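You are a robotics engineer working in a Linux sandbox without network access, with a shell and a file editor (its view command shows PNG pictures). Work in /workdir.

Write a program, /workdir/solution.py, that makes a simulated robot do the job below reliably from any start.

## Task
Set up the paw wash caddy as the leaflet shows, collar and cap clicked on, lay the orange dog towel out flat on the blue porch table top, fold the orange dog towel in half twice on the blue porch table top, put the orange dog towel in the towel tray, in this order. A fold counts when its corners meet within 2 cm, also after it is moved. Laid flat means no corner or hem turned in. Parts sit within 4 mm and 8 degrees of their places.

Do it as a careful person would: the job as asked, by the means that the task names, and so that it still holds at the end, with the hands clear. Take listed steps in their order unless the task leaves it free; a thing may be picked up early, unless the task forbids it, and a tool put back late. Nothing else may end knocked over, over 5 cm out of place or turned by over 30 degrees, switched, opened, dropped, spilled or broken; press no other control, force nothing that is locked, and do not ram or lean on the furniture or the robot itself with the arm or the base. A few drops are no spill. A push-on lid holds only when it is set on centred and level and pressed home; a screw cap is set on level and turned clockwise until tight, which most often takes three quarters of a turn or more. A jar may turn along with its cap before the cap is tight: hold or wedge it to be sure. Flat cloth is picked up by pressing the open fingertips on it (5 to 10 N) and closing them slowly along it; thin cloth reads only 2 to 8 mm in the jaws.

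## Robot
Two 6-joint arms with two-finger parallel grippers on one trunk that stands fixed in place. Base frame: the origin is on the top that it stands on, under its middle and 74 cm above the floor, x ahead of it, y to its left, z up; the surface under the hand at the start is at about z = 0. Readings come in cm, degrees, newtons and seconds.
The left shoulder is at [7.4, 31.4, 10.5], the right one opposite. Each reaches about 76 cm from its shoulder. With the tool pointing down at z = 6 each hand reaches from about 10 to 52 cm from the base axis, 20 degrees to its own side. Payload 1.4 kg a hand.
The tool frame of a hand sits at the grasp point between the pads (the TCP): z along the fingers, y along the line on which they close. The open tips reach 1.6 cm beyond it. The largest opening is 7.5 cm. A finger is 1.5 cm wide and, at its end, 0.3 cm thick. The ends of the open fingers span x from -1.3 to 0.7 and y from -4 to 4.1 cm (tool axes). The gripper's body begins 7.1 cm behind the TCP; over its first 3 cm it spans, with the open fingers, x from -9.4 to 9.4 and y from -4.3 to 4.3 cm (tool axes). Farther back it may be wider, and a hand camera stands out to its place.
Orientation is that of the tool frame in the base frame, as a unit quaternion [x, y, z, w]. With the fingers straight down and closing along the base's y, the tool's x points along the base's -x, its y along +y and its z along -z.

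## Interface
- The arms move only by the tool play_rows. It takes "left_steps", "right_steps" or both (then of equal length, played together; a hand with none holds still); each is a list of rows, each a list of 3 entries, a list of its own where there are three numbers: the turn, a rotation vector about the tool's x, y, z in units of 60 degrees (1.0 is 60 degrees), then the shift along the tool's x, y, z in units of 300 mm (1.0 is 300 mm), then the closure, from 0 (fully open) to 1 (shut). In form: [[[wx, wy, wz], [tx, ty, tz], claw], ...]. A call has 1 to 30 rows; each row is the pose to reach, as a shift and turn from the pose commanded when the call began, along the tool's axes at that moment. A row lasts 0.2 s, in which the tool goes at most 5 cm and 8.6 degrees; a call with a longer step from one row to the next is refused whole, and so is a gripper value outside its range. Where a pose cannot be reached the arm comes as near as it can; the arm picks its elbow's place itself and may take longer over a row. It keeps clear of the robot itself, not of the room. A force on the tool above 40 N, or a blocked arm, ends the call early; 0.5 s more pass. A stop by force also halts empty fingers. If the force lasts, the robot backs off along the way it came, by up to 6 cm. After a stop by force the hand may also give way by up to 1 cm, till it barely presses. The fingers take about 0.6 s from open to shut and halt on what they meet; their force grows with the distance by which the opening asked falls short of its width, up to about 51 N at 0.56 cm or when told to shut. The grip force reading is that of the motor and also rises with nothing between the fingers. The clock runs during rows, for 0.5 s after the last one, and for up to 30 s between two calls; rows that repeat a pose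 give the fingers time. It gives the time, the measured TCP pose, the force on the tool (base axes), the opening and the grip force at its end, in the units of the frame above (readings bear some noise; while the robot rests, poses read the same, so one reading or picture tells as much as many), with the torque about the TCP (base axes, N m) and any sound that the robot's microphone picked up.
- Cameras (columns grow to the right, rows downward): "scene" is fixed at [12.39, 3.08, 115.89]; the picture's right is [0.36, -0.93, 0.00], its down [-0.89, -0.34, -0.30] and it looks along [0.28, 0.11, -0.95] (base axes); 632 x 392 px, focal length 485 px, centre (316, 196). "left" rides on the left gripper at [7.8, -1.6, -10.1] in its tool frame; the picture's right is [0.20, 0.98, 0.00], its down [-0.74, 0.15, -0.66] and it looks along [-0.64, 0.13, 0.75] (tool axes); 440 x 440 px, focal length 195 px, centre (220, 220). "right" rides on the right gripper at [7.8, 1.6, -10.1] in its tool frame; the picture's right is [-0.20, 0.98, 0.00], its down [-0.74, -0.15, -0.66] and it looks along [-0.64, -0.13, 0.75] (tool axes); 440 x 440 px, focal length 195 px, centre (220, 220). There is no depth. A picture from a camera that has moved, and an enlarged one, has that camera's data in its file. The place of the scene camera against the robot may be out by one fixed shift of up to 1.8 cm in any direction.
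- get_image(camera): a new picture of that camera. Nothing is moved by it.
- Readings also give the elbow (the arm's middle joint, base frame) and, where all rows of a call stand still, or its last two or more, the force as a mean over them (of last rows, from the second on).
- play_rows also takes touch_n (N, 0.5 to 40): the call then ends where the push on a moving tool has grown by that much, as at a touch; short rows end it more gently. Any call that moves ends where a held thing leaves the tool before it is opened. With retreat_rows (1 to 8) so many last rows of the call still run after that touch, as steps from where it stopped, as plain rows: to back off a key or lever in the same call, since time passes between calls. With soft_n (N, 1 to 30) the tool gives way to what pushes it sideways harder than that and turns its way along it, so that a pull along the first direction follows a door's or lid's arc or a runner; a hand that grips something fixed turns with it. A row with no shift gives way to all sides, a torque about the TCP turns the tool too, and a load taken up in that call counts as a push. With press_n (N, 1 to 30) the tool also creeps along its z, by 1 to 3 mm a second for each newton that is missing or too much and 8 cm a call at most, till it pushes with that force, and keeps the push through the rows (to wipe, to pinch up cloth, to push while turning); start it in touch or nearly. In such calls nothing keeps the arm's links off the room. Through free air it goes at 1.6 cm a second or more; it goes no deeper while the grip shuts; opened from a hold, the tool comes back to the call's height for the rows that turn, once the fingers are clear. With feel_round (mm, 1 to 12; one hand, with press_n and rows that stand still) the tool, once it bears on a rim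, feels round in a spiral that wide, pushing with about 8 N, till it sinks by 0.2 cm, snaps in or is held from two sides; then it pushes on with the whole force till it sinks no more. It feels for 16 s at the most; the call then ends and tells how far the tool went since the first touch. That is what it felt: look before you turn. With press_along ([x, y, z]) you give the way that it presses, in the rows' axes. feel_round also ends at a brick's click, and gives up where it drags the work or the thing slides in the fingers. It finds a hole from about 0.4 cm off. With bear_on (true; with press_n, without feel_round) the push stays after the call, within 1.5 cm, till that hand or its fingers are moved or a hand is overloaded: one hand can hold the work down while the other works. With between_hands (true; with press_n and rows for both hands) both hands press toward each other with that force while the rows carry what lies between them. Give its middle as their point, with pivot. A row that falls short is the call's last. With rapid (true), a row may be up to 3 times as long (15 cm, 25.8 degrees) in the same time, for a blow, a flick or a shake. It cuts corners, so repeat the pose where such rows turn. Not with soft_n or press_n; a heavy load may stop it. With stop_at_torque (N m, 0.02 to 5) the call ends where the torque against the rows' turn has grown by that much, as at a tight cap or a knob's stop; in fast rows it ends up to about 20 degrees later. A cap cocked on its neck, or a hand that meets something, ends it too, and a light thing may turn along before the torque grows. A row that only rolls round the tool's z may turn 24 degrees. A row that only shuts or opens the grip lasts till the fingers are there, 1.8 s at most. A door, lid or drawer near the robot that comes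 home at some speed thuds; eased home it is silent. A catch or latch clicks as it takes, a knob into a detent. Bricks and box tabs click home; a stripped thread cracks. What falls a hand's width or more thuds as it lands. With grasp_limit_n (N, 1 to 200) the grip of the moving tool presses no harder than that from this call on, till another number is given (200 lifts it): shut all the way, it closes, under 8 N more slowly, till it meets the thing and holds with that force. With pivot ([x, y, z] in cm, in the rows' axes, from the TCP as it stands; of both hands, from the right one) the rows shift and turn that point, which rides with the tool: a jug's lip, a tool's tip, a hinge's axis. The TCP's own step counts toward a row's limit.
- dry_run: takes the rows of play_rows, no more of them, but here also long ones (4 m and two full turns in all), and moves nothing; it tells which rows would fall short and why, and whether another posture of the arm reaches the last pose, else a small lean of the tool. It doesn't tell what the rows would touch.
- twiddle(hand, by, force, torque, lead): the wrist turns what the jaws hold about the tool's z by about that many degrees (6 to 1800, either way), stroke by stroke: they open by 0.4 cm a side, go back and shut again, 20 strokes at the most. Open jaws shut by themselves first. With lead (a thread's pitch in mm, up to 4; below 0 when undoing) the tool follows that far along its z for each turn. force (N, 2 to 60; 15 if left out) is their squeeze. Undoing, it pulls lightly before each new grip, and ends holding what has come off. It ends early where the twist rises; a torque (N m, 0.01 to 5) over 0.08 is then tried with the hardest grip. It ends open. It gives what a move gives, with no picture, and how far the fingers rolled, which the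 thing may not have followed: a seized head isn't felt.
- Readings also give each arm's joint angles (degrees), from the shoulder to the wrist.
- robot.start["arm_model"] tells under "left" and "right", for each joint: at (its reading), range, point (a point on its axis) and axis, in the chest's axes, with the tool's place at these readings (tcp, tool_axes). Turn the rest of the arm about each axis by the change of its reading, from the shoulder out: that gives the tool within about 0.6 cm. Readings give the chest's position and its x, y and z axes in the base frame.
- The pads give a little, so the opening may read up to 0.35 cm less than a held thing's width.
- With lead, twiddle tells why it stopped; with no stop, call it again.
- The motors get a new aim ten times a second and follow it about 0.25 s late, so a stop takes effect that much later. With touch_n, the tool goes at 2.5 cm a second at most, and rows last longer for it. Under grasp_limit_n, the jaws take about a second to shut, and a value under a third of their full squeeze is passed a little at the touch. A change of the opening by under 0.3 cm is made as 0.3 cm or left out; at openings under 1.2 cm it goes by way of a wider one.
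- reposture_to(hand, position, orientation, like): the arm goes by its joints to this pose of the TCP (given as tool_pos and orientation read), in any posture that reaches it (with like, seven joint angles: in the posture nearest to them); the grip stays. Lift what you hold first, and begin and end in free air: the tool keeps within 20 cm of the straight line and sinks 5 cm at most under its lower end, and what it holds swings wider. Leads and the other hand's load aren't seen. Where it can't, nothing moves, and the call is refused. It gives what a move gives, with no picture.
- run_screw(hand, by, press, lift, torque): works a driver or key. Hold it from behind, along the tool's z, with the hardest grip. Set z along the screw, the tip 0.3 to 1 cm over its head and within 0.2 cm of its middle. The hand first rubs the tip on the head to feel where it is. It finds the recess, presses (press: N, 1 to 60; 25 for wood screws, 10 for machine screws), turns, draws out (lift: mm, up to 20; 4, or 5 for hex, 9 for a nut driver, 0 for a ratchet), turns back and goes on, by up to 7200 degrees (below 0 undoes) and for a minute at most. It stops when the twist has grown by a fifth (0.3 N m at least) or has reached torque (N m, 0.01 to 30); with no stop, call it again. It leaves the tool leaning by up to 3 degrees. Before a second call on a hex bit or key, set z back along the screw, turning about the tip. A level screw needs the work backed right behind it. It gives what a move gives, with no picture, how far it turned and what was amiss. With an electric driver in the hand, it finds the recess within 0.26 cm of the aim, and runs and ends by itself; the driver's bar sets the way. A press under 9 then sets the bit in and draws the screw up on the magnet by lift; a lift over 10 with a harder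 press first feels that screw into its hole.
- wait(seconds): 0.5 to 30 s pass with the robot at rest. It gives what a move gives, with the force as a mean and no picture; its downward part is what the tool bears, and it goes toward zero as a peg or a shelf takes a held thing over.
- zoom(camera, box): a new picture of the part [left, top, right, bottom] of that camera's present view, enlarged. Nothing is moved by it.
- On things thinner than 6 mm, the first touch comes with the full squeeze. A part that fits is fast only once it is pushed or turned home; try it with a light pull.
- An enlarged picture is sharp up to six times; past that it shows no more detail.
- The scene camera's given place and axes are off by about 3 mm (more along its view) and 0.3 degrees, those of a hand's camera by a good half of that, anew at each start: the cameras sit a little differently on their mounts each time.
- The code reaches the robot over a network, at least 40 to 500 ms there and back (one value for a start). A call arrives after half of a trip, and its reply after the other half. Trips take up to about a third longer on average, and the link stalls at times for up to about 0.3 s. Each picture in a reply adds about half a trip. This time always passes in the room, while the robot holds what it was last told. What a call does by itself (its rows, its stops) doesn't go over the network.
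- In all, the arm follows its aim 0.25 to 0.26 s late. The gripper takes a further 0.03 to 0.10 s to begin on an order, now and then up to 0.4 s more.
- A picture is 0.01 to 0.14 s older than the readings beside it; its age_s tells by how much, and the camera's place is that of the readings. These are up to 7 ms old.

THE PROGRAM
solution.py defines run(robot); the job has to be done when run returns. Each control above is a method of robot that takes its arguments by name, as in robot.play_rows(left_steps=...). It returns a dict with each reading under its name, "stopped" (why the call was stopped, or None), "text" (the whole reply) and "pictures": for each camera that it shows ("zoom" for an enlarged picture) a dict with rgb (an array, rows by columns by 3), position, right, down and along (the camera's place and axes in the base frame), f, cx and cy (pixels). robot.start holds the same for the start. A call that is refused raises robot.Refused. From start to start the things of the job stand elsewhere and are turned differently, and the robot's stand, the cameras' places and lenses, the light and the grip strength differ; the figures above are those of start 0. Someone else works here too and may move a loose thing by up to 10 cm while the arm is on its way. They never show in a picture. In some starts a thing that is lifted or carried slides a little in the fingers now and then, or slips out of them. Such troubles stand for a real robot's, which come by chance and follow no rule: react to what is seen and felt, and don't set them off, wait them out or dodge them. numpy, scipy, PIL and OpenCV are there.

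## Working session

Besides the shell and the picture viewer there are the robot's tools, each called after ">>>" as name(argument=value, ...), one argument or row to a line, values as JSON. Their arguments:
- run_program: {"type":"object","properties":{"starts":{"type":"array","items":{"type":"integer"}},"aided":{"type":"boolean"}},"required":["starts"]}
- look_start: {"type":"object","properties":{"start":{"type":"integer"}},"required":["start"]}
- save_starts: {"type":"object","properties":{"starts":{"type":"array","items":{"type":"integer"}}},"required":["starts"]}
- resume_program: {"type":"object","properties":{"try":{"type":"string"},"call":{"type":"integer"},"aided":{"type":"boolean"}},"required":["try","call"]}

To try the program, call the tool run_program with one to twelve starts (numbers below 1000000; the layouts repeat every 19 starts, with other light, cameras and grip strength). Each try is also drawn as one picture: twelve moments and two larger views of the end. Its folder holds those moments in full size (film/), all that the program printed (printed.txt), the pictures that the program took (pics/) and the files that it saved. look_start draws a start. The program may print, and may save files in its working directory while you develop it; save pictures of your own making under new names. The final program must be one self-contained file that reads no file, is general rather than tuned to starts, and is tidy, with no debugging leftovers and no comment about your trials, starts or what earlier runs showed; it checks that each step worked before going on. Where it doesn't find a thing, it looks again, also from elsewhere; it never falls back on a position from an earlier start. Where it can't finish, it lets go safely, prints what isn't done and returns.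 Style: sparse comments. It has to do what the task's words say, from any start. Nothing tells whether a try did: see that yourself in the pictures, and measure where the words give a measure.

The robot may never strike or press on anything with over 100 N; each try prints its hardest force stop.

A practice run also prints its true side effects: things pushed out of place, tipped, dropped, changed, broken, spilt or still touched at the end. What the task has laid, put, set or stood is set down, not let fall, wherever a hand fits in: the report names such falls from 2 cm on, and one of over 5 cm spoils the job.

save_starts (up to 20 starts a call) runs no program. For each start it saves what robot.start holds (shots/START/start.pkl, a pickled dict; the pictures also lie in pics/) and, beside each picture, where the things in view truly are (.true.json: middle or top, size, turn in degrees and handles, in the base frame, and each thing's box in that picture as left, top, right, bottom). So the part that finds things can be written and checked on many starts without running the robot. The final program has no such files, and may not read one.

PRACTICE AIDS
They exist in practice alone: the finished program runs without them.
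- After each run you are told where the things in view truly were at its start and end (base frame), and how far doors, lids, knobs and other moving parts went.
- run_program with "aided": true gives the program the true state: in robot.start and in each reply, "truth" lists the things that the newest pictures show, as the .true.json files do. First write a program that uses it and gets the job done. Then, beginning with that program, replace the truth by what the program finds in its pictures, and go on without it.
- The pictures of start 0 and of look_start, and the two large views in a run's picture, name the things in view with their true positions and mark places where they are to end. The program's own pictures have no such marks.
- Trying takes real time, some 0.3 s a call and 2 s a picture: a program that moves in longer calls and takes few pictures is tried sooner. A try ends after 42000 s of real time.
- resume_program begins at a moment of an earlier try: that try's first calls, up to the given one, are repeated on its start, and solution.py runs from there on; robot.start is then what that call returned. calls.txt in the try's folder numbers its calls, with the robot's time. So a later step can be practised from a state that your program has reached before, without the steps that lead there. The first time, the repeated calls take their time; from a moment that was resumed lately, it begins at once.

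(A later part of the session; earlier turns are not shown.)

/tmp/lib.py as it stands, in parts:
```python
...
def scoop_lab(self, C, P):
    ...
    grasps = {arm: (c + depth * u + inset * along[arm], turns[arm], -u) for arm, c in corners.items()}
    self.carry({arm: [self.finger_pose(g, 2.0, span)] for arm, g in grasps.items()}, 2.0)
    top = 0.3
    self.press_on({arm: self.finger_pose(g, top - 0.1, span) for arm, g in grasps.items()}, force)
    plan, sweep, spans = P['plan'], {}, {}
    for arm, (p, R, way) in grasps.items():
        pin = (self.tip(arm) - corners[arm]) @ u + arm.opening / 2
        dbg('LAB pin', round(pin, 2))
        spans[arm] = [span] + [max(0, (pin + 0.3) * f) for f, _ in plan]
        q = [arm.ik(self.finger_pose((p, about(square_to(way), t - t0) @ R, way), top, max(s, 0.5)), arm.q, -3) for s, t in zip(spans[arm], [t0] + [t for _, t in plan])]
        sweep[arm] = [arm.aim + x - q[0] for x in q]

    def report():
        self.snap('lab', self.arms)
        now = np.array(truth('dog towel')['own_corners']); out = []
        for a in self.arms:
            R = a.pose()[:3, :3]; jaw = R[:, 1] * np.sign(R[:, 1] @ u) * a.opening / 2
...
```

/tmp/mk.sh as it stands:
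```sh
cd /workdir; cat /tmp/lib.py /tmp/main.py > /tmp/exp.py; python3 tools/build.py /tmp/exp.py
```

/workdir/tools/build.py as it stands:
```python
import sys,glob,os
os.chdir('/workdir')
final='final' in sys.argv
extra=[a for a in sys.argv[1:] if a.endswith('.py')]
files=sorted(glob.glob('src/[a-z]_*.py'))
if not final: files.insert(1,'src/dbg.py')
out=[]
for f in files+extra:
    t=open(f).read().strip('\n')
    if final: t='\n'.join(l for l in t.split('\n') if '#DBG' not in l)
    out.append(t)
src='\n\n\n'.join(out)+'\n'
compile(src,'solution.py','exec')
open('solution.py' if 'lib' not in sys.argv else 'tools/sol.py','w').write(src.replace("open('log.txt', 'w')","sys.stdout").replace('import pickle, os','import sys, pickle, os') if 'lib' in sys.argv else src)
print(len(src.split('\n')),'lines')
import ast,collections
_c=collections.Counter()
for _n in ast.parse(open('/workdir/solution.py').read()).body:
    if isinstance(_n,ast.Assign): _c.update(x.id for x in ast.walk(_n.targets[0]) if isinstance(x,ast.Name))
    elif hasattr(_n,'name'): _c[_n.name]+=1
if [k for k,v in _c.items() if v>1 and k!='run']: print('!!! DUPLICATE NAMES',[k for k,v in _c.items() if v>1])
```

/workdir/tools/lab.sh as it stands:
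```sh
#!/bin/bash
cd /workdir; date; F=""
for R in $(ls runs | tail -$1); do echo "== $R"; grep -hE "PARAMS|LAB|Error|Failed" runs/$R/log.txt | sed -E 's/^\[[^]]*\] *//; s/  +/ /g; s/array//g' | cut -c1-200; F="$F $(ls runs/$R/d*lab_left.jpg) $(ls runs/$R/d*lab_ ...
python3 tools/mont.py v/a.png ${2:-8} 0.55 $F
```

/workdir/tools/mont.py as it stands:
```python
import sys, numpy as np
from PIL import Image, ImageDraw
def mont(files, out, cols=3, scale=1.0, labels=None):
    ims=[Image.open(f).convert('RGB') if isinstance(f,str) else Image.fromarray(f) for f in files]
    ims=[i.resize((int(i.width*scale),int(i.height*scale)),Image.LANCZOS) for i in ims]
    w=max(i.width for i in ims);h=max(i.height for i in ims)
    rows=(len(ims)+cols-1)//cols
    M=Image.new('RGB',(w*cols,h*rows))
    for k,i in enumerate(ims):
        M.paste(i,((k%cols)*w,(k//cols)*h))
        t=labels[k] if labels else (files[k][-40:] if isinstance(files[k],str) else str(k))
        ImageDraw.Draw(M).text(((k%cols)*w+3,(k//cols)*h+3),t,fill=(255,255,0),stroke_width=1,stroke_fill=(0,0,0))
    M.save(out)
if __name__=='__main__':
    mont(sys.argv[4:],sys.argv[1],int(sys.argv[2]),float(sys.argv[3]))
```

View /workdir/v/a.png

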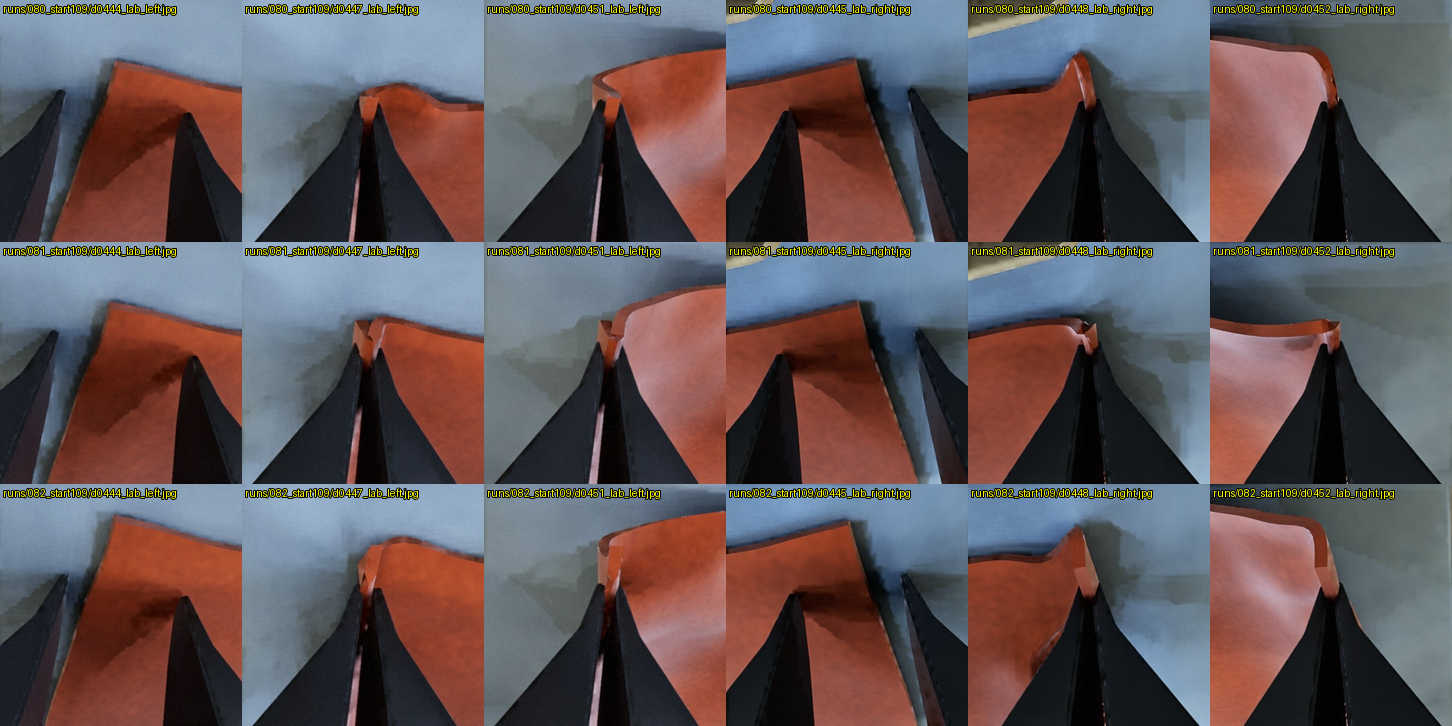

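```bash
cd /workdir; sed -n 440,452p runs/082_start109/calls.txt; grep -n "grasp_limit" src/*.py | cut -c1-170; sed -i 's/max(0, (pin + 0.3) \* f) for f, _ in plan/max(0, pin + 0.3 + f) for f, _ in plan/' /tmp/lib.py; sh /tmp/mk.sh;  cat > /tmp/queue.txt <<'E'
lab=(2.65,3.9,8,7,2.8),plan=[(0.45,9),(0.1,8),(-0.25,0),(-0.25,-8),(-0.6,-16),(-0.95,-20),(-1.4,-16),(-9,-8),(-9,0)]
lab=(2.4,3.7,8,7,2.8),plan=[(0.45,9),(0.0,9),(-0.35,2),(-0.35,-6),(-0.7,-14),(-1.2,-16),(-9,-8),(-9,0)]
lab=(2.65,3.9,8,10,3.4),plan=[(0.45,9),(0.0,9),(-0.35,2),(-0.35,-6),(-0.7,-14),(-1.05,-16),(-1.4,-14),(-9,-8),(-9,0)]
E
```

```text
440 700.6 s zoom
441 701.9 s play_rows
442 703.2 s play_rows
443 704.7 s play_rows
444 704.9 s zoom
445 705.2 s zoom
446 708.6 s play_rows
447 708.8 s zoom
448 709.1 s zoom
449 710.5 s play_rows
450 712.1 s play_rows
451 712.3 s zoom
452 712.7 s zoom
src/n_fit.py:293:        self.grip(arm, 0, 1, grasp_limit_n=SQUEEZE.get(name, 40))
2828 lines
```

>>> resume_program(
  try="062_start109",
  call=431,
  aided=true,
)

```text
start 109: the program ran to its end; ended at 713 s after 21 calls; force stops 0; side effects: pw towel is still touched; picture: runs/083_start109/film.png
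truly, at the start (base frame, cm): paw washer middle [35.6, 12.6, 4.1], turned 131.0 degrees; paw soap middle [24.9, 20.2, 5.0], turned 24.0 degrees; paw balm stick middle [31.7, 34.7, 3.8], turned 56.0 degrees; mud brush middle [27.9, 42.5, 3.5], turned 9.0 degrees; bristle liner middle [31.2, 25.2, 4.5], turned -180.0 degrees; splash collar middle [38.6, 48.0, 1.4], turned 14.0 degrees; balm cap middle [36.8, 21.0, 1.1], turned -3.0 degrees; orange dog towel middle [40.8, -1.5, 2.4], its own corners [[45.6, -3.1, 0.3], [50.4, 7.3, 0.3], [44.4, 0.3, 6.7], [34.9, -17.8, 2.0]], 24% lying open; blue porch table top top [57.5, 0.0, 0.0], turned -180.0 degrees; tray top [40.0, -35.0, 0.4], turned -90.0 degrees; towel tray middle [40.0, -35.0, 1.5], turned -90.0 degrees; paw wash caddy middle [50.0, 29.5, 1.5], turned -90.0 degrees
truly, at the end (base frame, cm): paw washer middle [53.4, 32.8, 4.6], turned 156.0 degrees; paw soap middle [54.5, 25.2, 5.5], turned 16.0 degrees; paw balm stick middle [46.2, 25.1, 4.3], turned 41.0 degrees; mud brush middle [45.6, 32.6, 4.0], turned -27.0 degrees; bristle liner middle [53.4, 32.8, 5.4], turned 176.0 degrees; splash collar middle [53.4, 32.8, 8.9], turned 29.0 degrees; balm cap middle [46.2, 25.1, 7.5], turned 7.0 degrees; orange dog towel middle [36.9, -1.3, 2.2], its own corners [[28.0, 18.4, 8.6], [49.8, 19.2, 0.3], [49.8, -22.1, 0.3], [25.9, -22.2, 8.4]], 87% lying open; blue porch table top top [57.5, 0.0, 0.0], turned -180.0 degrees; tray top [40.0, -35.0, 0.4], turned -90.0 degrees; towel tray middle [40.0, -35.0, 1.5], turned -90.0 degrees; paw wash caddy middle [50.3, 29.5, 1.5], turned -89.0 degrees; leaflet middle [72.4, 17.7, 13.3], turned -80.0 degrees
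```

>>> resume_program(
  try="062_start109",
  call=431,
  aided=true,
)

```text
start 109: the program ran to its end; ended at 713 s after 21 calls; force stops 0; side effects: pw towel is still touched; picture: runs/084_start109/film.png
truly, at the start (base frame, cm): paw washer middle [35.6, 12.6, 4.1], turned 131.0 degrees; paw soap middle [24.9, 20.2, 5.0], turned 24.0 degrees; paw balm stick middle [31.7, 34.7, 3.8], turned 56.0 degrees; mud brush middle [27.9, 42.5, 3.5], turned 9.0 degrees; bristle liner middle [31.2, 25.2, 4.5], turned -180.0 degrees; splash collar middle [38.6, 48.0, 1.4], turned 14.0 degrees; balm cap middle [36.8, 21.0, 1.1], turned -3.0 degrees; orange dog towel middle [40.8, -1.5, 2.4], its own corners [[45.6, -3.1, 0.3], [50.4, 7.3, 0.3], [44.4, 0.3, 6.7], [34.9, -17.8, 2.0]], 24% lying open; blue porch table top top [57.5, 0.0, 0.0], turned -180.0 degrees; tray top [40.0, -35.0, 0.4], turned -90.0 degrees; towel tray middle [40.0, -35.0, 1.5], turned -90.0 degrees; paw wash caddy middle [50.0, 29.5, 1.5], turned -90.0 degrees
truly, at the end (base frame, cm): paw washer middle [53.4, 32.8, 4.6], turned 156.0 degrees; paw soap middle [54.5, 25.2, 5.5], turned 16.0 degrees; paw balm stick middle [46.2, 25.1, 4.3], turned 41.0 degrees; mud brush middle [45.6, 32.6, 4.0], turned -27.0 degrees; bristle liner middle [53.4, 32.8, 5.4], turned 176.0 degrees; splash collar middle [53.4, 32.8, 8.9], turned 29.0 degrees; balm cap middle [46.2, 25.1, 7.5], turned 7.0 degrees; orange dog towel middle [37.8, -1.5, 1.9], its own corners [[28.2, 19.5, 8.3], [51.7, 18.5, 0.3], [50.4, -22.6, 0.3], [26.5, -22.2, 8.4]], 87% lying open; blue porch table top top [57.5, 0.0, 0.0], turned -180.0 degrees; tray top [40.0, -35.0, 0.4], turned -90.0 degrees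; towel tray middle [40.0, -35.0, 1.5], turned -90.0 degrees; paw wash caddy middle [50.3, 29.5, 1.5], turned -89.0 degrees; leaflet middle [72.4, 17.7, 13.3], turned -80.0 degrees
```

>>> resume_program(
  try="062_start109",
  call=431,
  aided=true,
)

```text
start 109: the program ran to its end; ended at 712 s after 21 calls; force stops 0; side effects: pw towel is still touched; picture: runs/085_start109/film.png
truly, at the start (base frame, cm): paw washer middle [35.6, 12.6, 4.1], turned 131.0 degrees; paw soap middle [24.9, 20.2, 5.0], turned 24.0 degrees; paw balm stick middle [31.7, 34.7, 3.8], turned 56.0 degrees; mud brush middle [27.9, 42.5, 3.5], turned 9.0 degrees; bristle liner middle [31.2, 25.2, 4.5], turned -180.0 degrees; splash collar middle [38.6, 48.0, 1.4], turned 14.0 degrees; balm cap middle [36.8, 21.0, 1.1], turned -3.0 degrees; orange dog towel middle [40.8, -1.5, 2.4], its own corners [[45.6, -3.1, 0.3], [50.4, 7.3, 0.3], [44.4, 0.3, 6.7], [34.9, -17.8, 2.0]], 24% lying open; blue porch table top top [57.5, 0.0, 0.0], turned -180.0 degrees; tray top [40.0, -35.0, 0.4], turned -90.0 degrees; towel tray middle [40.0, -35.0, 1.5], turned -90.0 degrees; paw wash caddy middle [50.0, 29.5, 1.5], turned -90.0 degrees
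truly, at the end (base frame, cm): paw washer middle [53.4, 32.8, 4.6], turned 156.0 degrees; paw soap middle [54.5, 25.2, 5.5], turned 16.0 degrees; paw balm stick middle [46.2, 25.1, 4.3], turned 41.0 degrees; mud brush middle [45.6, 32.6, 4.0], turned -27.0 degrees; bristle liner middle [53.4, 32.8, 5.4], turned 176.0 degrees; splash collar middle [53.4, 32.8, 8.9], turned 29.0 degrees; balm cap middle [46.2, 25.1, 7.5], turned 7.0 degrees; orange dog towel middle [37.2, -1.6, 2.0], its own corners [[27.8, 18.7, 9.3], [51.1, 18.5, 0.3], [49.7, -22.7, 0.3], [26.1, -21.1, 9.2]], 89% lying open; blue porch table top top [57.5, 0.0, 0.0], turned -180.0 degrees; tray top [40.0, -35.0, 0.4], turned -90.0 degrees; towel tray middle [40.0, -35.0, 1.5], turned -90.0 degrees; paw wash caddy middle [50.3, 29.5, 1.5], turned -89.0 degrees; leaflet middle [72.4, 17.7, 13.3], turned -80.0 degrees
```

```bash
cd /workdir; tools/lab.sh 3 6
```

```text
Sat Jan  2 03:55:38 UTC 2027
== 083_start109
PARAMS {'lab': (2.65, 3.9, 8, 7, 2.8), 'plan': [(0.45, 9), (0.1, 8), (-0.25, 0), (-0.25, -8), (-0.6, -16), (-0.95, -20), (-1.4, -16), (-9, -8), (-9, 0)]}
LAB pin 2.36
LAB pin 2.46
LAB [-1.68 0.18 2.26 0.69] [0. 0.5] 3.98 [-1.46 0.11 2.53 0.63] [0. 0.3] 4.03
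LAB [0.57 0.5 0.95 0.48] [0.8 1.3] 0.38 [0.63 0.41 1.08 0.38] [0.1 1.4] 0.45
LAB grip 0.38 0.42
LAB up (([0.48, 1.6 , 0.69]), 0.38) (([ 0.4 , -1.82, 0.83]), 0.25)
== 084_start109
PARAMS {'lab': (2.4, 3.7, 8, 7, 2.8), 'plan': [(0.45, 9), (0.0, 9), (-0.35, 2), (-0.35, -6), (-0.7, -14), (-1.2, -16), (-9, -8), (-9, 0)]}
LAB pin 2.06
LAB pin 2.21
LAB [-1.7 0.19 1.97 0.67] [0. 0.5] 3.7 [-1.42 0.09 2.28 0.55] [0. 0.3] 3.73
LAB [0.85 0.82 1.13 0.81] [1. 0.4] 0.28 [0.69 0.57 1.46 0.52] [0.4 0.8] 0.78
LAB grip 0.28 0.25
LAB up (([ 0.35, 2.52, -0.01]), 0.28) (([ 0.37, -1.91, 0.56]), 0.25)
== 085_start109
PARAMS {'lab': (2.65, 3.9, 8, 10, 3.4), 'plan': [(0.45, 9), (0.0, 9), (-0.35, 2), (-0.35, -6), (-0.7, -14), (-1.05, -16), (-1.4, -14), (-9, -8), (-9, 0)]}
LAB pin 2.34
LAB pin 2.46
LAB [-1.72 0.17 2.22 0.67] [0. 0.5] 3.98 [-1.44 0.08 2.55 0.59] [0. 0.3] 4.03
LAB [0.28 0.49 0.66 0.46] [0.5 2.2] 0.38 [0.6 0.4 1. 0.37] [0.2 2.2] 0.4
LAB grip 0.38 0.4
LAB up (([0.41, 2.7 , 1.43]), 0.3) (([ 0.38, -2.2 , 1.59]), 0.35)
```

View /workdir/v/a.png

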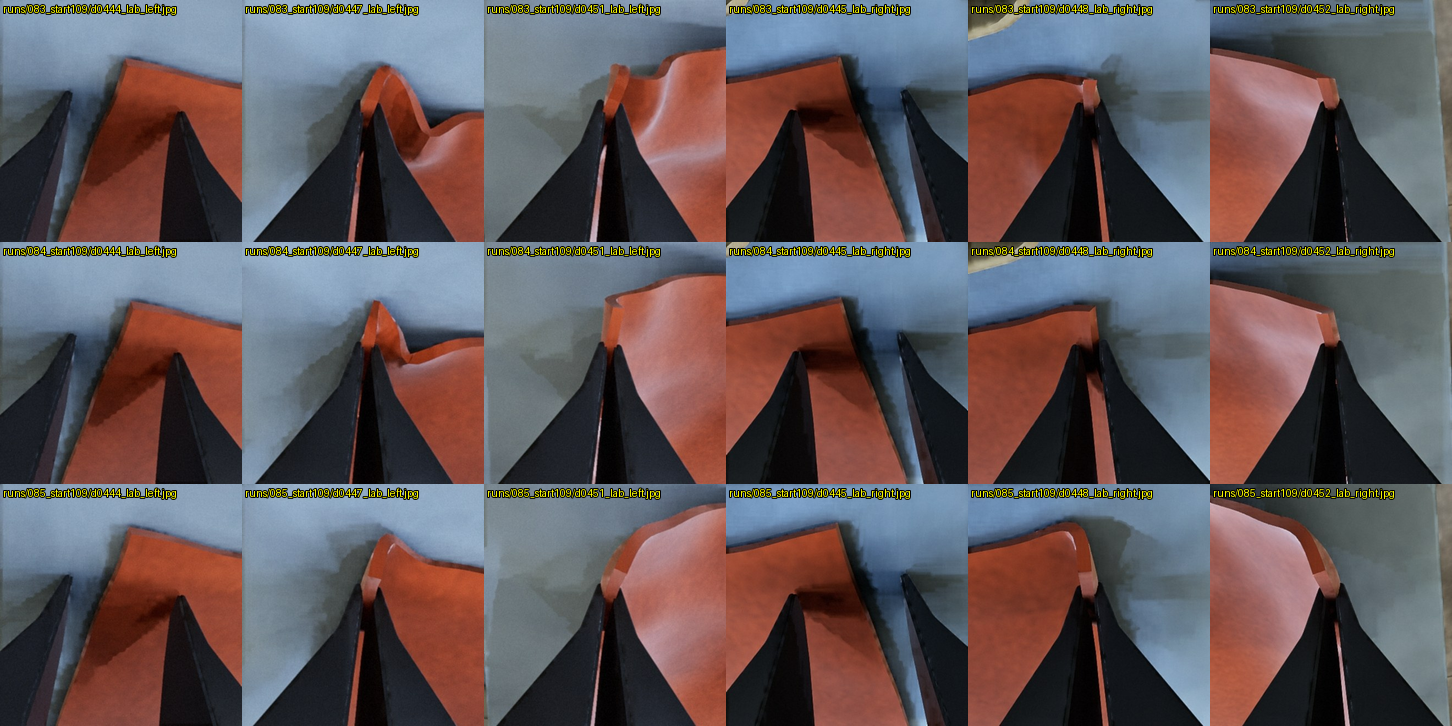

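```bash
cd /workdir; PL="plan=[(0.45,9),(0.0,9),(-0.35,2),(-0.35,-6),(-0.7,-14),(-1.05,-16),(-1.4,-14),(-9,-8),(-9,0)]"; cat > /tmp/queue.txt <<E
lab=(2.9,4.1,8,12,3.4),$PL
lab=(2.45,3.7,8,12,3.8),$PL
lab=(2.65,3.9,8,12,2.9),$PL
E
```

```text
(no output)
```

>>> resume_program(
  try="062_start109",
  call=431,
  aided=true,
)

```text
start 109: the program ran to its end; ended at 713 s after 21 calls; force stops 0; side effects: pw towel is still touched; picture: runs/086_start109/film.png
truly, at the start (base frame, cm): paw washer middle [35.6, 12.6, 4.1], turned 131.0 degrees; paw soap middle [24.9, 20.2, 5.0], turned 24.0 degrees; paw balm stick middle [31.7, 34.7, 3.8], turned 56.0 degrees; mud brush middle [27.9, 42.5, 3.5], turned 9.0 degrees; bristle liner middle [31.2, 25.2, 4.5], turned -180.0 degrees; splash collar middle [38.6, 48.0, 1.4], turned 14.0 degrees; balm cap middle [36.8, 21.0, 1.1], turned -3.0 degrees; orange dog towel middle [40.8, -1.5, 2.4], its own corners [[45.6, -3.1, 0.3], [50.4, 7.3, 0.3], [44.4, 0.3, 6.7], [34.9, -17.8, 2.0]], 24% lying open; blue porch table top top [57.5, 0.0, 0.0], turned -180.0 degrees; tray top [40.0, -35.0, 0.4], turned -90.0 degrees; towel tray middle [40.0, -35.0, 1.5], turned -90.0 degrees; paw wash caddy middle [50.0, 29.5, 1.5], turned -90.0 degrees
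truly, at the end (base frame, cm): paw washer middle [53.4, 32.8, 4.6], turned 156.0 degrees; paw soap middle [54.5, 25.2, 5.5], turned 16.0 degrees; paw balm stick middle [46.2, 25.1, 4.3], turned 41.0 degrees; mud brush middle [45.6, 32.6, 4.0], turned -27.0 degrees; bristle liner middle [53.4, 32.8, 5.4], turned 176.0 degrees; splash collar middle [53.4, 32.8, 8.9], turned 29.0 degrees; balm cap middle [46.2, 25.1, 7.5], turned 7.0 degrees; orange dog towel middle [36.9, -1.7, 2.0], its own corners [[27.4, 19.5, 8.6], [50.9, 18.4, 0.3], [49.4, -22.7, 0.3], [25.9, -22.1, 9.1]], 88% lying open; blue porch table top top [57.5, 0.0, 0.0], turned -180.0 degrees; tray top [40.0, -35.0, 0.4], turned -90.0 degrees; towel tray middle [40.0, -35.0, 1.5], turned -90.0 degrees; paw wash caddy middle [50.3, 29.5, 1.5], turned -89.0 degrees; leaflet middle [72.4, 17.7, 13.3], turned -80.0 degrees
```

>>> resume_program(
  try="062_start109",
  call=431,
  aided=true,
)

```text
start 109: the program ran to its end; ended at 718 s after 23 calls; force stops 0; side effects: pw towel is still touched; picture: runs/087_start109/film.png
truly, at the start (base frame, cm): paw washer middle [35.6, 12.6, 4.1], turned 131.0 degrees; paw soap middle [24.9, 20.2, 5.0], turned 24.0 degrees; paw balm stick middle [31.7, 34.7, 3.8], turned 56.0 degrees; mud brush middle [27.9, 42.5, 3.5], turned 9.0 degrees; bristle liner middle [31.2, 25.2, 4.5], turned -180.0 degrees; splash collar middle [38.6, 48.0, 1.4], turned 14.0 degrees; balm cap middle [36.8, 21.0, 1.1], turned -3.0 degrees; orange dog towel middle [40.8, -1.5, 2.4], its own corners [[45.6, -3.1, 0.3], [50.4, 7.3, 0.3], [44.4, 0.3, 6.7], [34.9, -17.8, 2.0]], 24% lying open; blue porch table top top [57.5, 0.0, 0.0], turned -180.0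 degrees; tray top [40.0, -35.0, 0.4], turned -90.0 degrees; towel tray middle [40.0, -35.0, 1.5], turned -90.0 degrees; paw wash caddy middle [50.0, 29.5, 1.5], turned -90.0 degrees
truly, at the end (base frame, cm): paw washer middle [53.4, 32.8, 4.6], turned 156.0 degrees; paw soap middle [54.5, 25.2, 5.5], turned 16.0 degrees; paw balm stick middle [46.2, 25.1, 4.3], turned 41.0 degrees; mud brush middle [45.6, 32.6, 4.0], turned -27.0 degrees; bristle liner middle [53.4, 32.8, 5.4], turned 176.0 degrees; splash collar middle [53.4, 32.8, 8.9], turned 29.0 degrees; balm cap middle [46.2, 25.1, 7.5], turned 7.0 degrees; orange dog towel middle [36.6, -1.3, 2.1], its own corners [[28.6, 18.3, 8.8], [49.3, 19.2, 0.3], [49.5, -22.1, 0.3], [25.4, -22.1, 8.1]], 86% lying open; blue porch table top top [57.5, 0.0, 0.0], turned -180.0 degrees; tray top [40.0, -35.0, 0.4], turned -90.0 degrees; towel tray middle [40.0, -35.0, 1.5], turned -90.0 degrees; paw wash caddy middle [50.3, 29.5, 1.5], turned -89.0 degrees; leaflet middle [72.4, 17.7, 13.3], turned -80.0 degrees
```

>>> resume_program(
  try="062_start109",
  call=431,
  aided=true,
)

```text
start 109: the program ran to its end; ended at 713 s after 21 calls; force stops 0; side effects: pw towel is still touched; picture: runs/088_start109/film.png
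truly, at the start (base frame, cm): paw washer middle [35.6, 12.6, 4.1], turned 131.0 degrees; paw soap middle [24.9, 20.2, 5.0], turned 24.0 degrees; paw balm stick middle [31.7, 34.7, 3.8], turned 56.0 degrees; mud brush middle [27.9, 42.5, 3.5], turned 9.0 degrees; bristle liner middle [31.2, 25.2, 4.5], turned -180.0 degrees; splash collar middle [38.6, 48.0, 1.4], turned 14.0 degrees; balm cap middle [36.8, 21.0, 1.1], turned -3.0 degrees; orange dog towel middle [40.8, -1.5, 2.4], its own corners [[45.6, -3.1, 0.3], [50.4, 7.3, 0.3], [44.4, 0.3, 6.7], [34.9, -17.8, 2.0]], 24% lying open; blue porch table top top [57.5, 0.0, 0.0], turned -180.0 degrees; tray top [40.0, -35.0, 0.4], turned -90.0 degrees; towel tray middle [40.0, -35.0, 1.5], turned -90.0 degrees; paw wash caddy middle [50.0, 29.5, 1.5], turned -90.0 degrees
truly, at the end (base frame, cm): paw washer middle [53.4, 32.8, 4.6], turned 156.0 degrees; paw soap middle [54.5, 25.2, 5.5], turned 16.0 degrees; paw balm stick middle [46.2, 25.1, 4.3], turned 41.0 degrees; mud brush middle [45.6, 32.6, 4.0], turned -27.0 degrees; bristle liner middle [53.4, 32.8, 5.4], turned 176.0 degrees; splash collar middle [53.4, 32.8, 8.9], turned 29.0 degrees; balm cap middle [46.2, 25.1, 7.5], turned 7.0 degrees; orange dog towel middle [37.2, -1.5, 2.0], its own corners [[27.8, 18.8, 9.1], [51.0, 18.5, 0.3], [49.7, -22.6, 0.3], [26.2, -21.4, 8.6]], 88% lying open; blue porch table top top [57.5, 0.0, 0.0], turned -180.0 degrees; tray top [40.0, -35.0, 0.4], turned -90.0 degrees; towel tray middle [40.0, -35.0, 1.5], turned -90.0 degrees; paw wash caddy middle [50.3, 29.5, 1.5], turned -89.0 degrees; leaflet middle [72.4, 17.7, 13.3], turned -80.0 degrees
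```

```bash
cd /workdir; tools/lab.sh 3 6 | grep -v "LAB \[-" | cut -c1-110
```

```text
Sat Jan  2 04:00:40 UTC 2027
== 086_start109
PARAMS {'lab': (2.9, 4.1, 8, 12, 3.4), 'plan': [(0.45, 9), (0.0, 9), (-0.35, 2), (-0.35, -6), (-0.7, -14), (-1
LAB pin 2.41
LAB pin 2.6
LAB grip 0.25 0.38
LAB up (([0.12, 3.38, 0.18]), 0.28) (([ 0.31, -2.57, 1.53]), 0.25)
== 087_start109
PARAMS {'lab': (2.45, 3.7, 8, 12, 3.8), 'plan': [(0.45, 9), (0.0, 9), (-0.35, 2), (-0.35, -6), (-0.7, -14), (-
LAB pin 2.0
LAB pin 2.21
LAB grip 0.33 0.42
LAB up (([1.34, 2.76, 0.96]), 0.33) (([-0.23, -2.99, 0.26]), 0.33)
== 088_start109
PARAMS {'lab': (2.65, 3.9, 8, 12, 2.9), 'plan': [(0.45, 9), (0.0, 9), (-0.35, 2), (-0.35, -6), (-0.7, -14), (-
LAB pin 2.31
LAB pin 2.45
LAB [0.19 0.47 0.46 0.45] [0.6 1.8] 0.28 [0.39 0.41 0.76 0.38] [0.6 1.5] 0.38
LAB grip 0.28 0.35
LAB up (([0.32, 2.53, 1.26]), 0.28) (([ 0.36, -1.85, 0.99]), 0.35)
```

View /workdir/v/a.png

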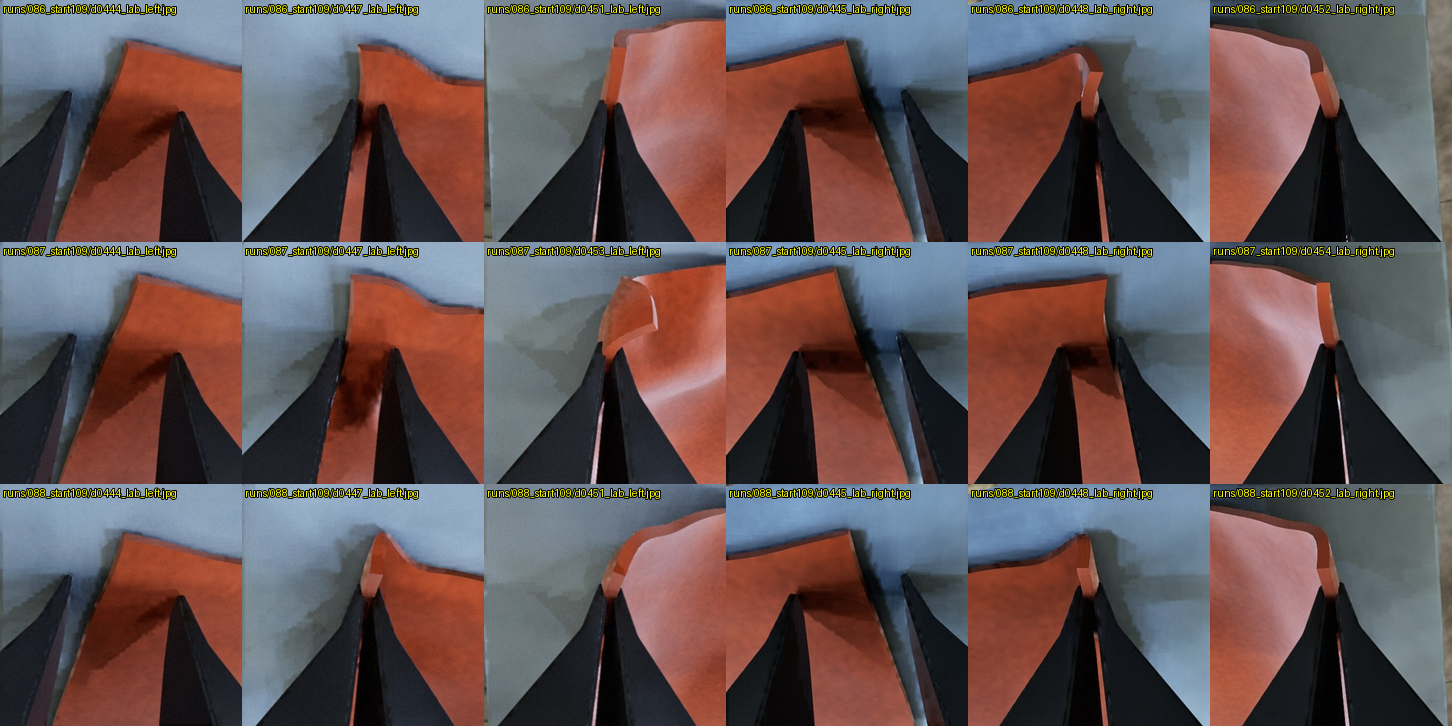

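```bash
cd /workdir; PL="plan=[(0.45,9),(0.05,9),(-0.3,5),(-0.3,-3),(-0.3,-11),(-0.3,-14),(-0.65,-20),(-0.65,-24),(-1.0,-24),(-1.4,-18),(-9,-10),(-9,-2)]"; cat > /tmp/queue.txt <<E
lab=(2.9,4.1,8,11,3.4),$PL
lab=(2.65,3.9,8,11,3.0),$PL
lab=(3.0,4.2,8,11,2.0),$PL
E
```

```text
(no output)
```

>>> resume_program(
  try="062_start109",
  call=431,
  aided=true,
)

```text
start 109: the program ran to its end; ended at 714 s after 23 calls; force stops 0; side effects: pw towel is still touched; picture: runs/089_start109/film.png
truly, at the start (base frame, cm): paw washer middle [35.6, 12.6, 4.1], turned 131.0 degrees; paw soap middle [24.9, 20.2, 5.0], turned 24.0 degrees; paw balm stick middle [31.7, 34.7, 3.8], turned 56.0 degrees; mud brush middle [27.9, 42.5, 3.5], turned 9.0 degrees; bristle liner middle [31.2, 25.2, 4.5], turned -180.0 degrees; splash collar middle [38.6, 48.0, 1.4], turned 14.0 degrees; balm cap middle [36.8, 21.0, 1.1], turned -3.0 degrees; orange dog towel middle [40.8, -1.5, 2.4], its own corners [[45.6, -3.1, 0.3], [50.4, 7.3, 0.3], [44.4, 0.3, 6.7], [34.9, -17.8, 2.0]], 24% lying open; blue porch table top top [57.5, 0.0, 0.0], turned -180.0 degrees; tray top [40.0, -35.0, 0.4], turned -90.0 degrees; towel tray middle [40.0, -35.0, 1.5], turned -90.0 degrees; paw wash caddy middle [50.0, 29.5, 1.5], turned -90.0 degrees
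truly, at the end (base frame, cm): paw washer middle [53.4, 32.8, 4.6], turned 156.0 degrees; paw soap middle [54.5, 25.2, 5.5], turned 16.0 degrees; paw balm stick middle [46.2, 25.1, 4.3], turned 41.0 degrees; mud brush middle [45.6, 32.6, 4.0], turned -27.0 degrees; bristle liner middle [53.4, 32.8, 5.4], turned 176.0 degrees; splash collar middle [53.4, 32.8, 8.9], turned 29.0 degrees; balm cap middle [46.2, 25.1, 7.5], turned 7.0 degrees; orange dog towel middle [37.9, -0.9, 1.1], its own corners [[27.3, 19.6, 8.5], [51.6, 19.3, 0.3], [50.8, -22.1, 0.3], [22.9, -20.5, 0.3]], 95% lying open; blue porch table top top [57.5, 0.0, 0.0], turned -180.0 degrees; tray top [40.0, -35.0, 0.4], turned -90.0 degrees; towel tray middle [40.0, -35.0, 1.5], turned -90.0 degrees; paw wash caddy middle [50.3, 29.5, 1.5], turned -89.0 degrees; leaflet middle [72.4, 17.7, 13.3], turned -80.0 degrees
```

>>> resume_program(
  try="062_start109",
  call=431,
  aided=true,
)

```text
start 109: the program ran to its end; ended at 715 s after 23 calls; force stops 0; side effects: pw towel is still touched; picture: runs/090_start109/film.png
truly, at the start (base frame, cm): paw washer middle [35.6, 12.6, 4.1], turned 131.0 degrees; paw soap middle [24.9, 20.2, 5.0], turned 24.0 degrees; paw balm stick middle [31.7, 34.7, 3.8], turned 56.0 degrees; mud brush middle [27.9, 42.5, 3.5], turned 9.0 degrees; bristle liner middle [31.2, 25.2, 4.5], turned -180.0 degrees; splash collar middle [38.6, 48.0, 1.4], turned 14.0 degrees; balm cap middle [36.8, 21.0, 1.1], turned -3.0 degrees; orange dog towel middle [40.8, -1.5, 2.4], its own corners [[45.6, -3.1, 0.3], [50.4, 7.3, 0.3], [44.4, 0.3, 6.7], [34.9, -17.8, 2.0]], 24% lying open; blue porch table top top [57.5, 0.0, 0.0], turned -180.0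 degrees; tray top [40.0, -35.0, 0.4], turned -90.0 degrees; towel tray middle [40.0, -35.0, 1.5], turned -90.0 degrees; paw wash caddy middle [50.0, 29.5, 1.5], turned -90.0 degrees
truly, at the end (base frame, cm): paw washer middle [53.4, 32.8, 4.6], turned 156.0 degrees; paw soap middle [54.5, 25.2, 5.5], turned 16.0 degrees; paw balm stick middle [46.2, 25.1, 4.3], turned 41.0 degrees; mud brush middle [45.6, 32.6, 4.0], turned -27.0 degrees; bristle liner middle [53.4, 32.8, 5.4], turned 176.0 degrees; splash collar middle [53.4, 32.8, 8.9], turned 29.0 degrees; balm cap middle [46.2, 25.1, 7.5], turned 7.0 degrees; orange dog towel middle [36.9, -1.2, 1.9], its own corners [[27.3, 18.8, 9.0], [50.6, 19.0, 0.3], [49.5, -22.2, 0.3], [24.8, -20.9, 7.1]], 88% lying open; blue porch table top top [57.5, 0.0, 0.0], turned -180.0 degrees; tray top [40.0, -35.0, 0.4], turned -90.0 degrees; towel tray middle [40.0, -35.0, 1.5], turned -90.0 degrees; paw wash caddy middle [50.3, 29.5, 1.5], turned -89.0 degrees; leaflet middle [72.4, 17.7, 13.3], turned -80.0 degrees
```

>>> resume_program(
  try="062_start109",
  call=431,
  aided=true,
)

```text
start 109: the program ran to its end; ended at 714 s after 23 calls; force stops 0; side effects: pw towel is still touched; picture: runs/091_start109/film.png
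truly, at the start (base frame, cm): paw washer middle [35.6, 12.6, 4.1], turned 131.0 degrees; paw soap middle [24.9, 20.2, 5.0], turned 24.0 degrees; paw balm stick middle [31.7, 34.7, 3.8], turned 56.0 degrees; mud brush middle [27.9, 42.5, 3.5], turned 9.0 degrees; bristle liner middle [31.2, 25.2, 4.5], turned -180.0 degrees; splash collar middle [38.6, 48.0, 1.4], turned 14.0 degrees; balm cap middle [36.8, 21.0, 1.1], turned -3.0 degrees; orange dog towel middle [40.8, -1.5, 2.4], its own corners [[45.6, -3.1, 0.3], [50.4, 7.3, 0.3], [44.4, 0.3, 6.7], [34.9, -17.8, 2.0]], 24% lying open; blue porch table top top [57.5, 0.0, 0.0], turned -180.0 degrees; tray top [40.0, -35.0, 0.4], turned -90.0 degrees; towel tray middle [40.0, -35.0, 1.5], turned -90.0 degrees; paw wash caddy middle [50.0, 29.5, 1.5], turned -90.0 degrees
truly, at the end (base frame, cm): paw washer middle [53.4, 32.8, 4.6], turned 156.0 degrees; paw soap middle [54.5, 25.2, 5.5], turned 16.0 degrees; paw balm stick middle [46.2, 25.1, 4.3], turned 41.0 degrees; mud brush middle [45.6, 32.6, 4.0], turned -27.0 degrees; bristle liner middle [53.4, 32.8, 5.4], turned 176.0 degrees; splash collar middle [53.4, 32.8, 8.9], turned 29.0 degrees; balm cap middle [46.2, 25.1, 7.5], turned 7.0 degrees; orange dog towel middle [37.6, -1.0, 1.1], its own corners [[27.3, 19.0, 8.9], [50.4, 19.2, 0.3], [50.7, -22.3, 0.3], [22.9, -20.3, 0.3]], 95% lying open; blue porch table top top [57.5, 0.0, 0.0], turned -180.0 degrees; tray top [40.0, -35.0, 0.4], turned -90.0 degrees; towel tray middle [40.0, -35.0, 1.5], turned -90.0 degrees; paw wash caddy middle [50.3, 29.5, 1.5], turned -89.0 degrees; leaflet middle [72.4, 17.7, 13.3], turned -80.0 degrees
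```

```bash
cd /workdir; tools/lab.sh 3 6 | grep -v "LAB \[-" | cut -c1-110; grep -h reply runs/08[6-9]*/log.txt runs/09*/log.txt | cut -c1-200
```

```text
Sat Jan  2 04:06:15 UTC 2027
== 089_start109
PARAMS {'lab': (2.9, 4.1, 8, 11, 3.4), 'plan': [(0.45, 9), (0.05, 9), (-0.3, 5), (-0.3, -3), (-0.3, -11), (-0.
LAB pin 2.54
LAB pin 2.63
LAB grip 0.28 0.0
LAB up (([-0.14, 3.47, 0.02]), 0.28) (([-2.7 , -1.11, -7.19]), 0.0)
== 090_start109
PARAMS {'lab': (2.65, 3.9, 8, 11, 3.0), 'plan': [(0.45, 9), (0.05, 9), (-0.3, 5), (-0.3, -3), (-0.3, -11), (-0
LAB pin 2.28
LAB pin 2.42
LAB grip 0.3 0.28
LAB up (([0.33, 2.28, 1.04]), 0.28) (([-0.78, -1.06, -0.83]), 0.25)
== 091_start109
PARAMS {'lab': (3.0, 4.2, 8, 11, 2.0), 'plan': [(0.45, 9), (0.05, 9), (-0.3, 5), (-0.3, -3), (-0.3, -11), (-0.
LAB pin 2.66
LAB pin 2.66
LAB grip 0.28 0.0
LAB up (([0.26, 1.51, 0.95]), 0.28) (([-2.68, 0.49, -7.35]), 0.0)
[446 t=707 r=27]    reply play_rows stopped in row 4 (right hand): the held thing left the tool; the commanded pose is now the measured one {'stopped in row 4 (right hand)': 'the held thing left the t
[446 t=707 r=29]    reply play_rows stopped in row 5 (right hand): the held thing left the tool; the commanded pose is now the measured one {'stopped in row 5 (right hand)': 'the held thing left the t
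[446 t=707 r=31]    reply play_rows stopped in row 5 (left hand): the held thing left the tool; the commanded pose is now the measured one {'stopped in row 5 (left hand)': 'the held thing left the too
[446 t=707 r=39]    reply play_rows stopped in row 5 (right hand): the held thing left the tool; the commanded pose is now the measured one {'stopped in row 5 (right hand)': 'the held thing left the t
```

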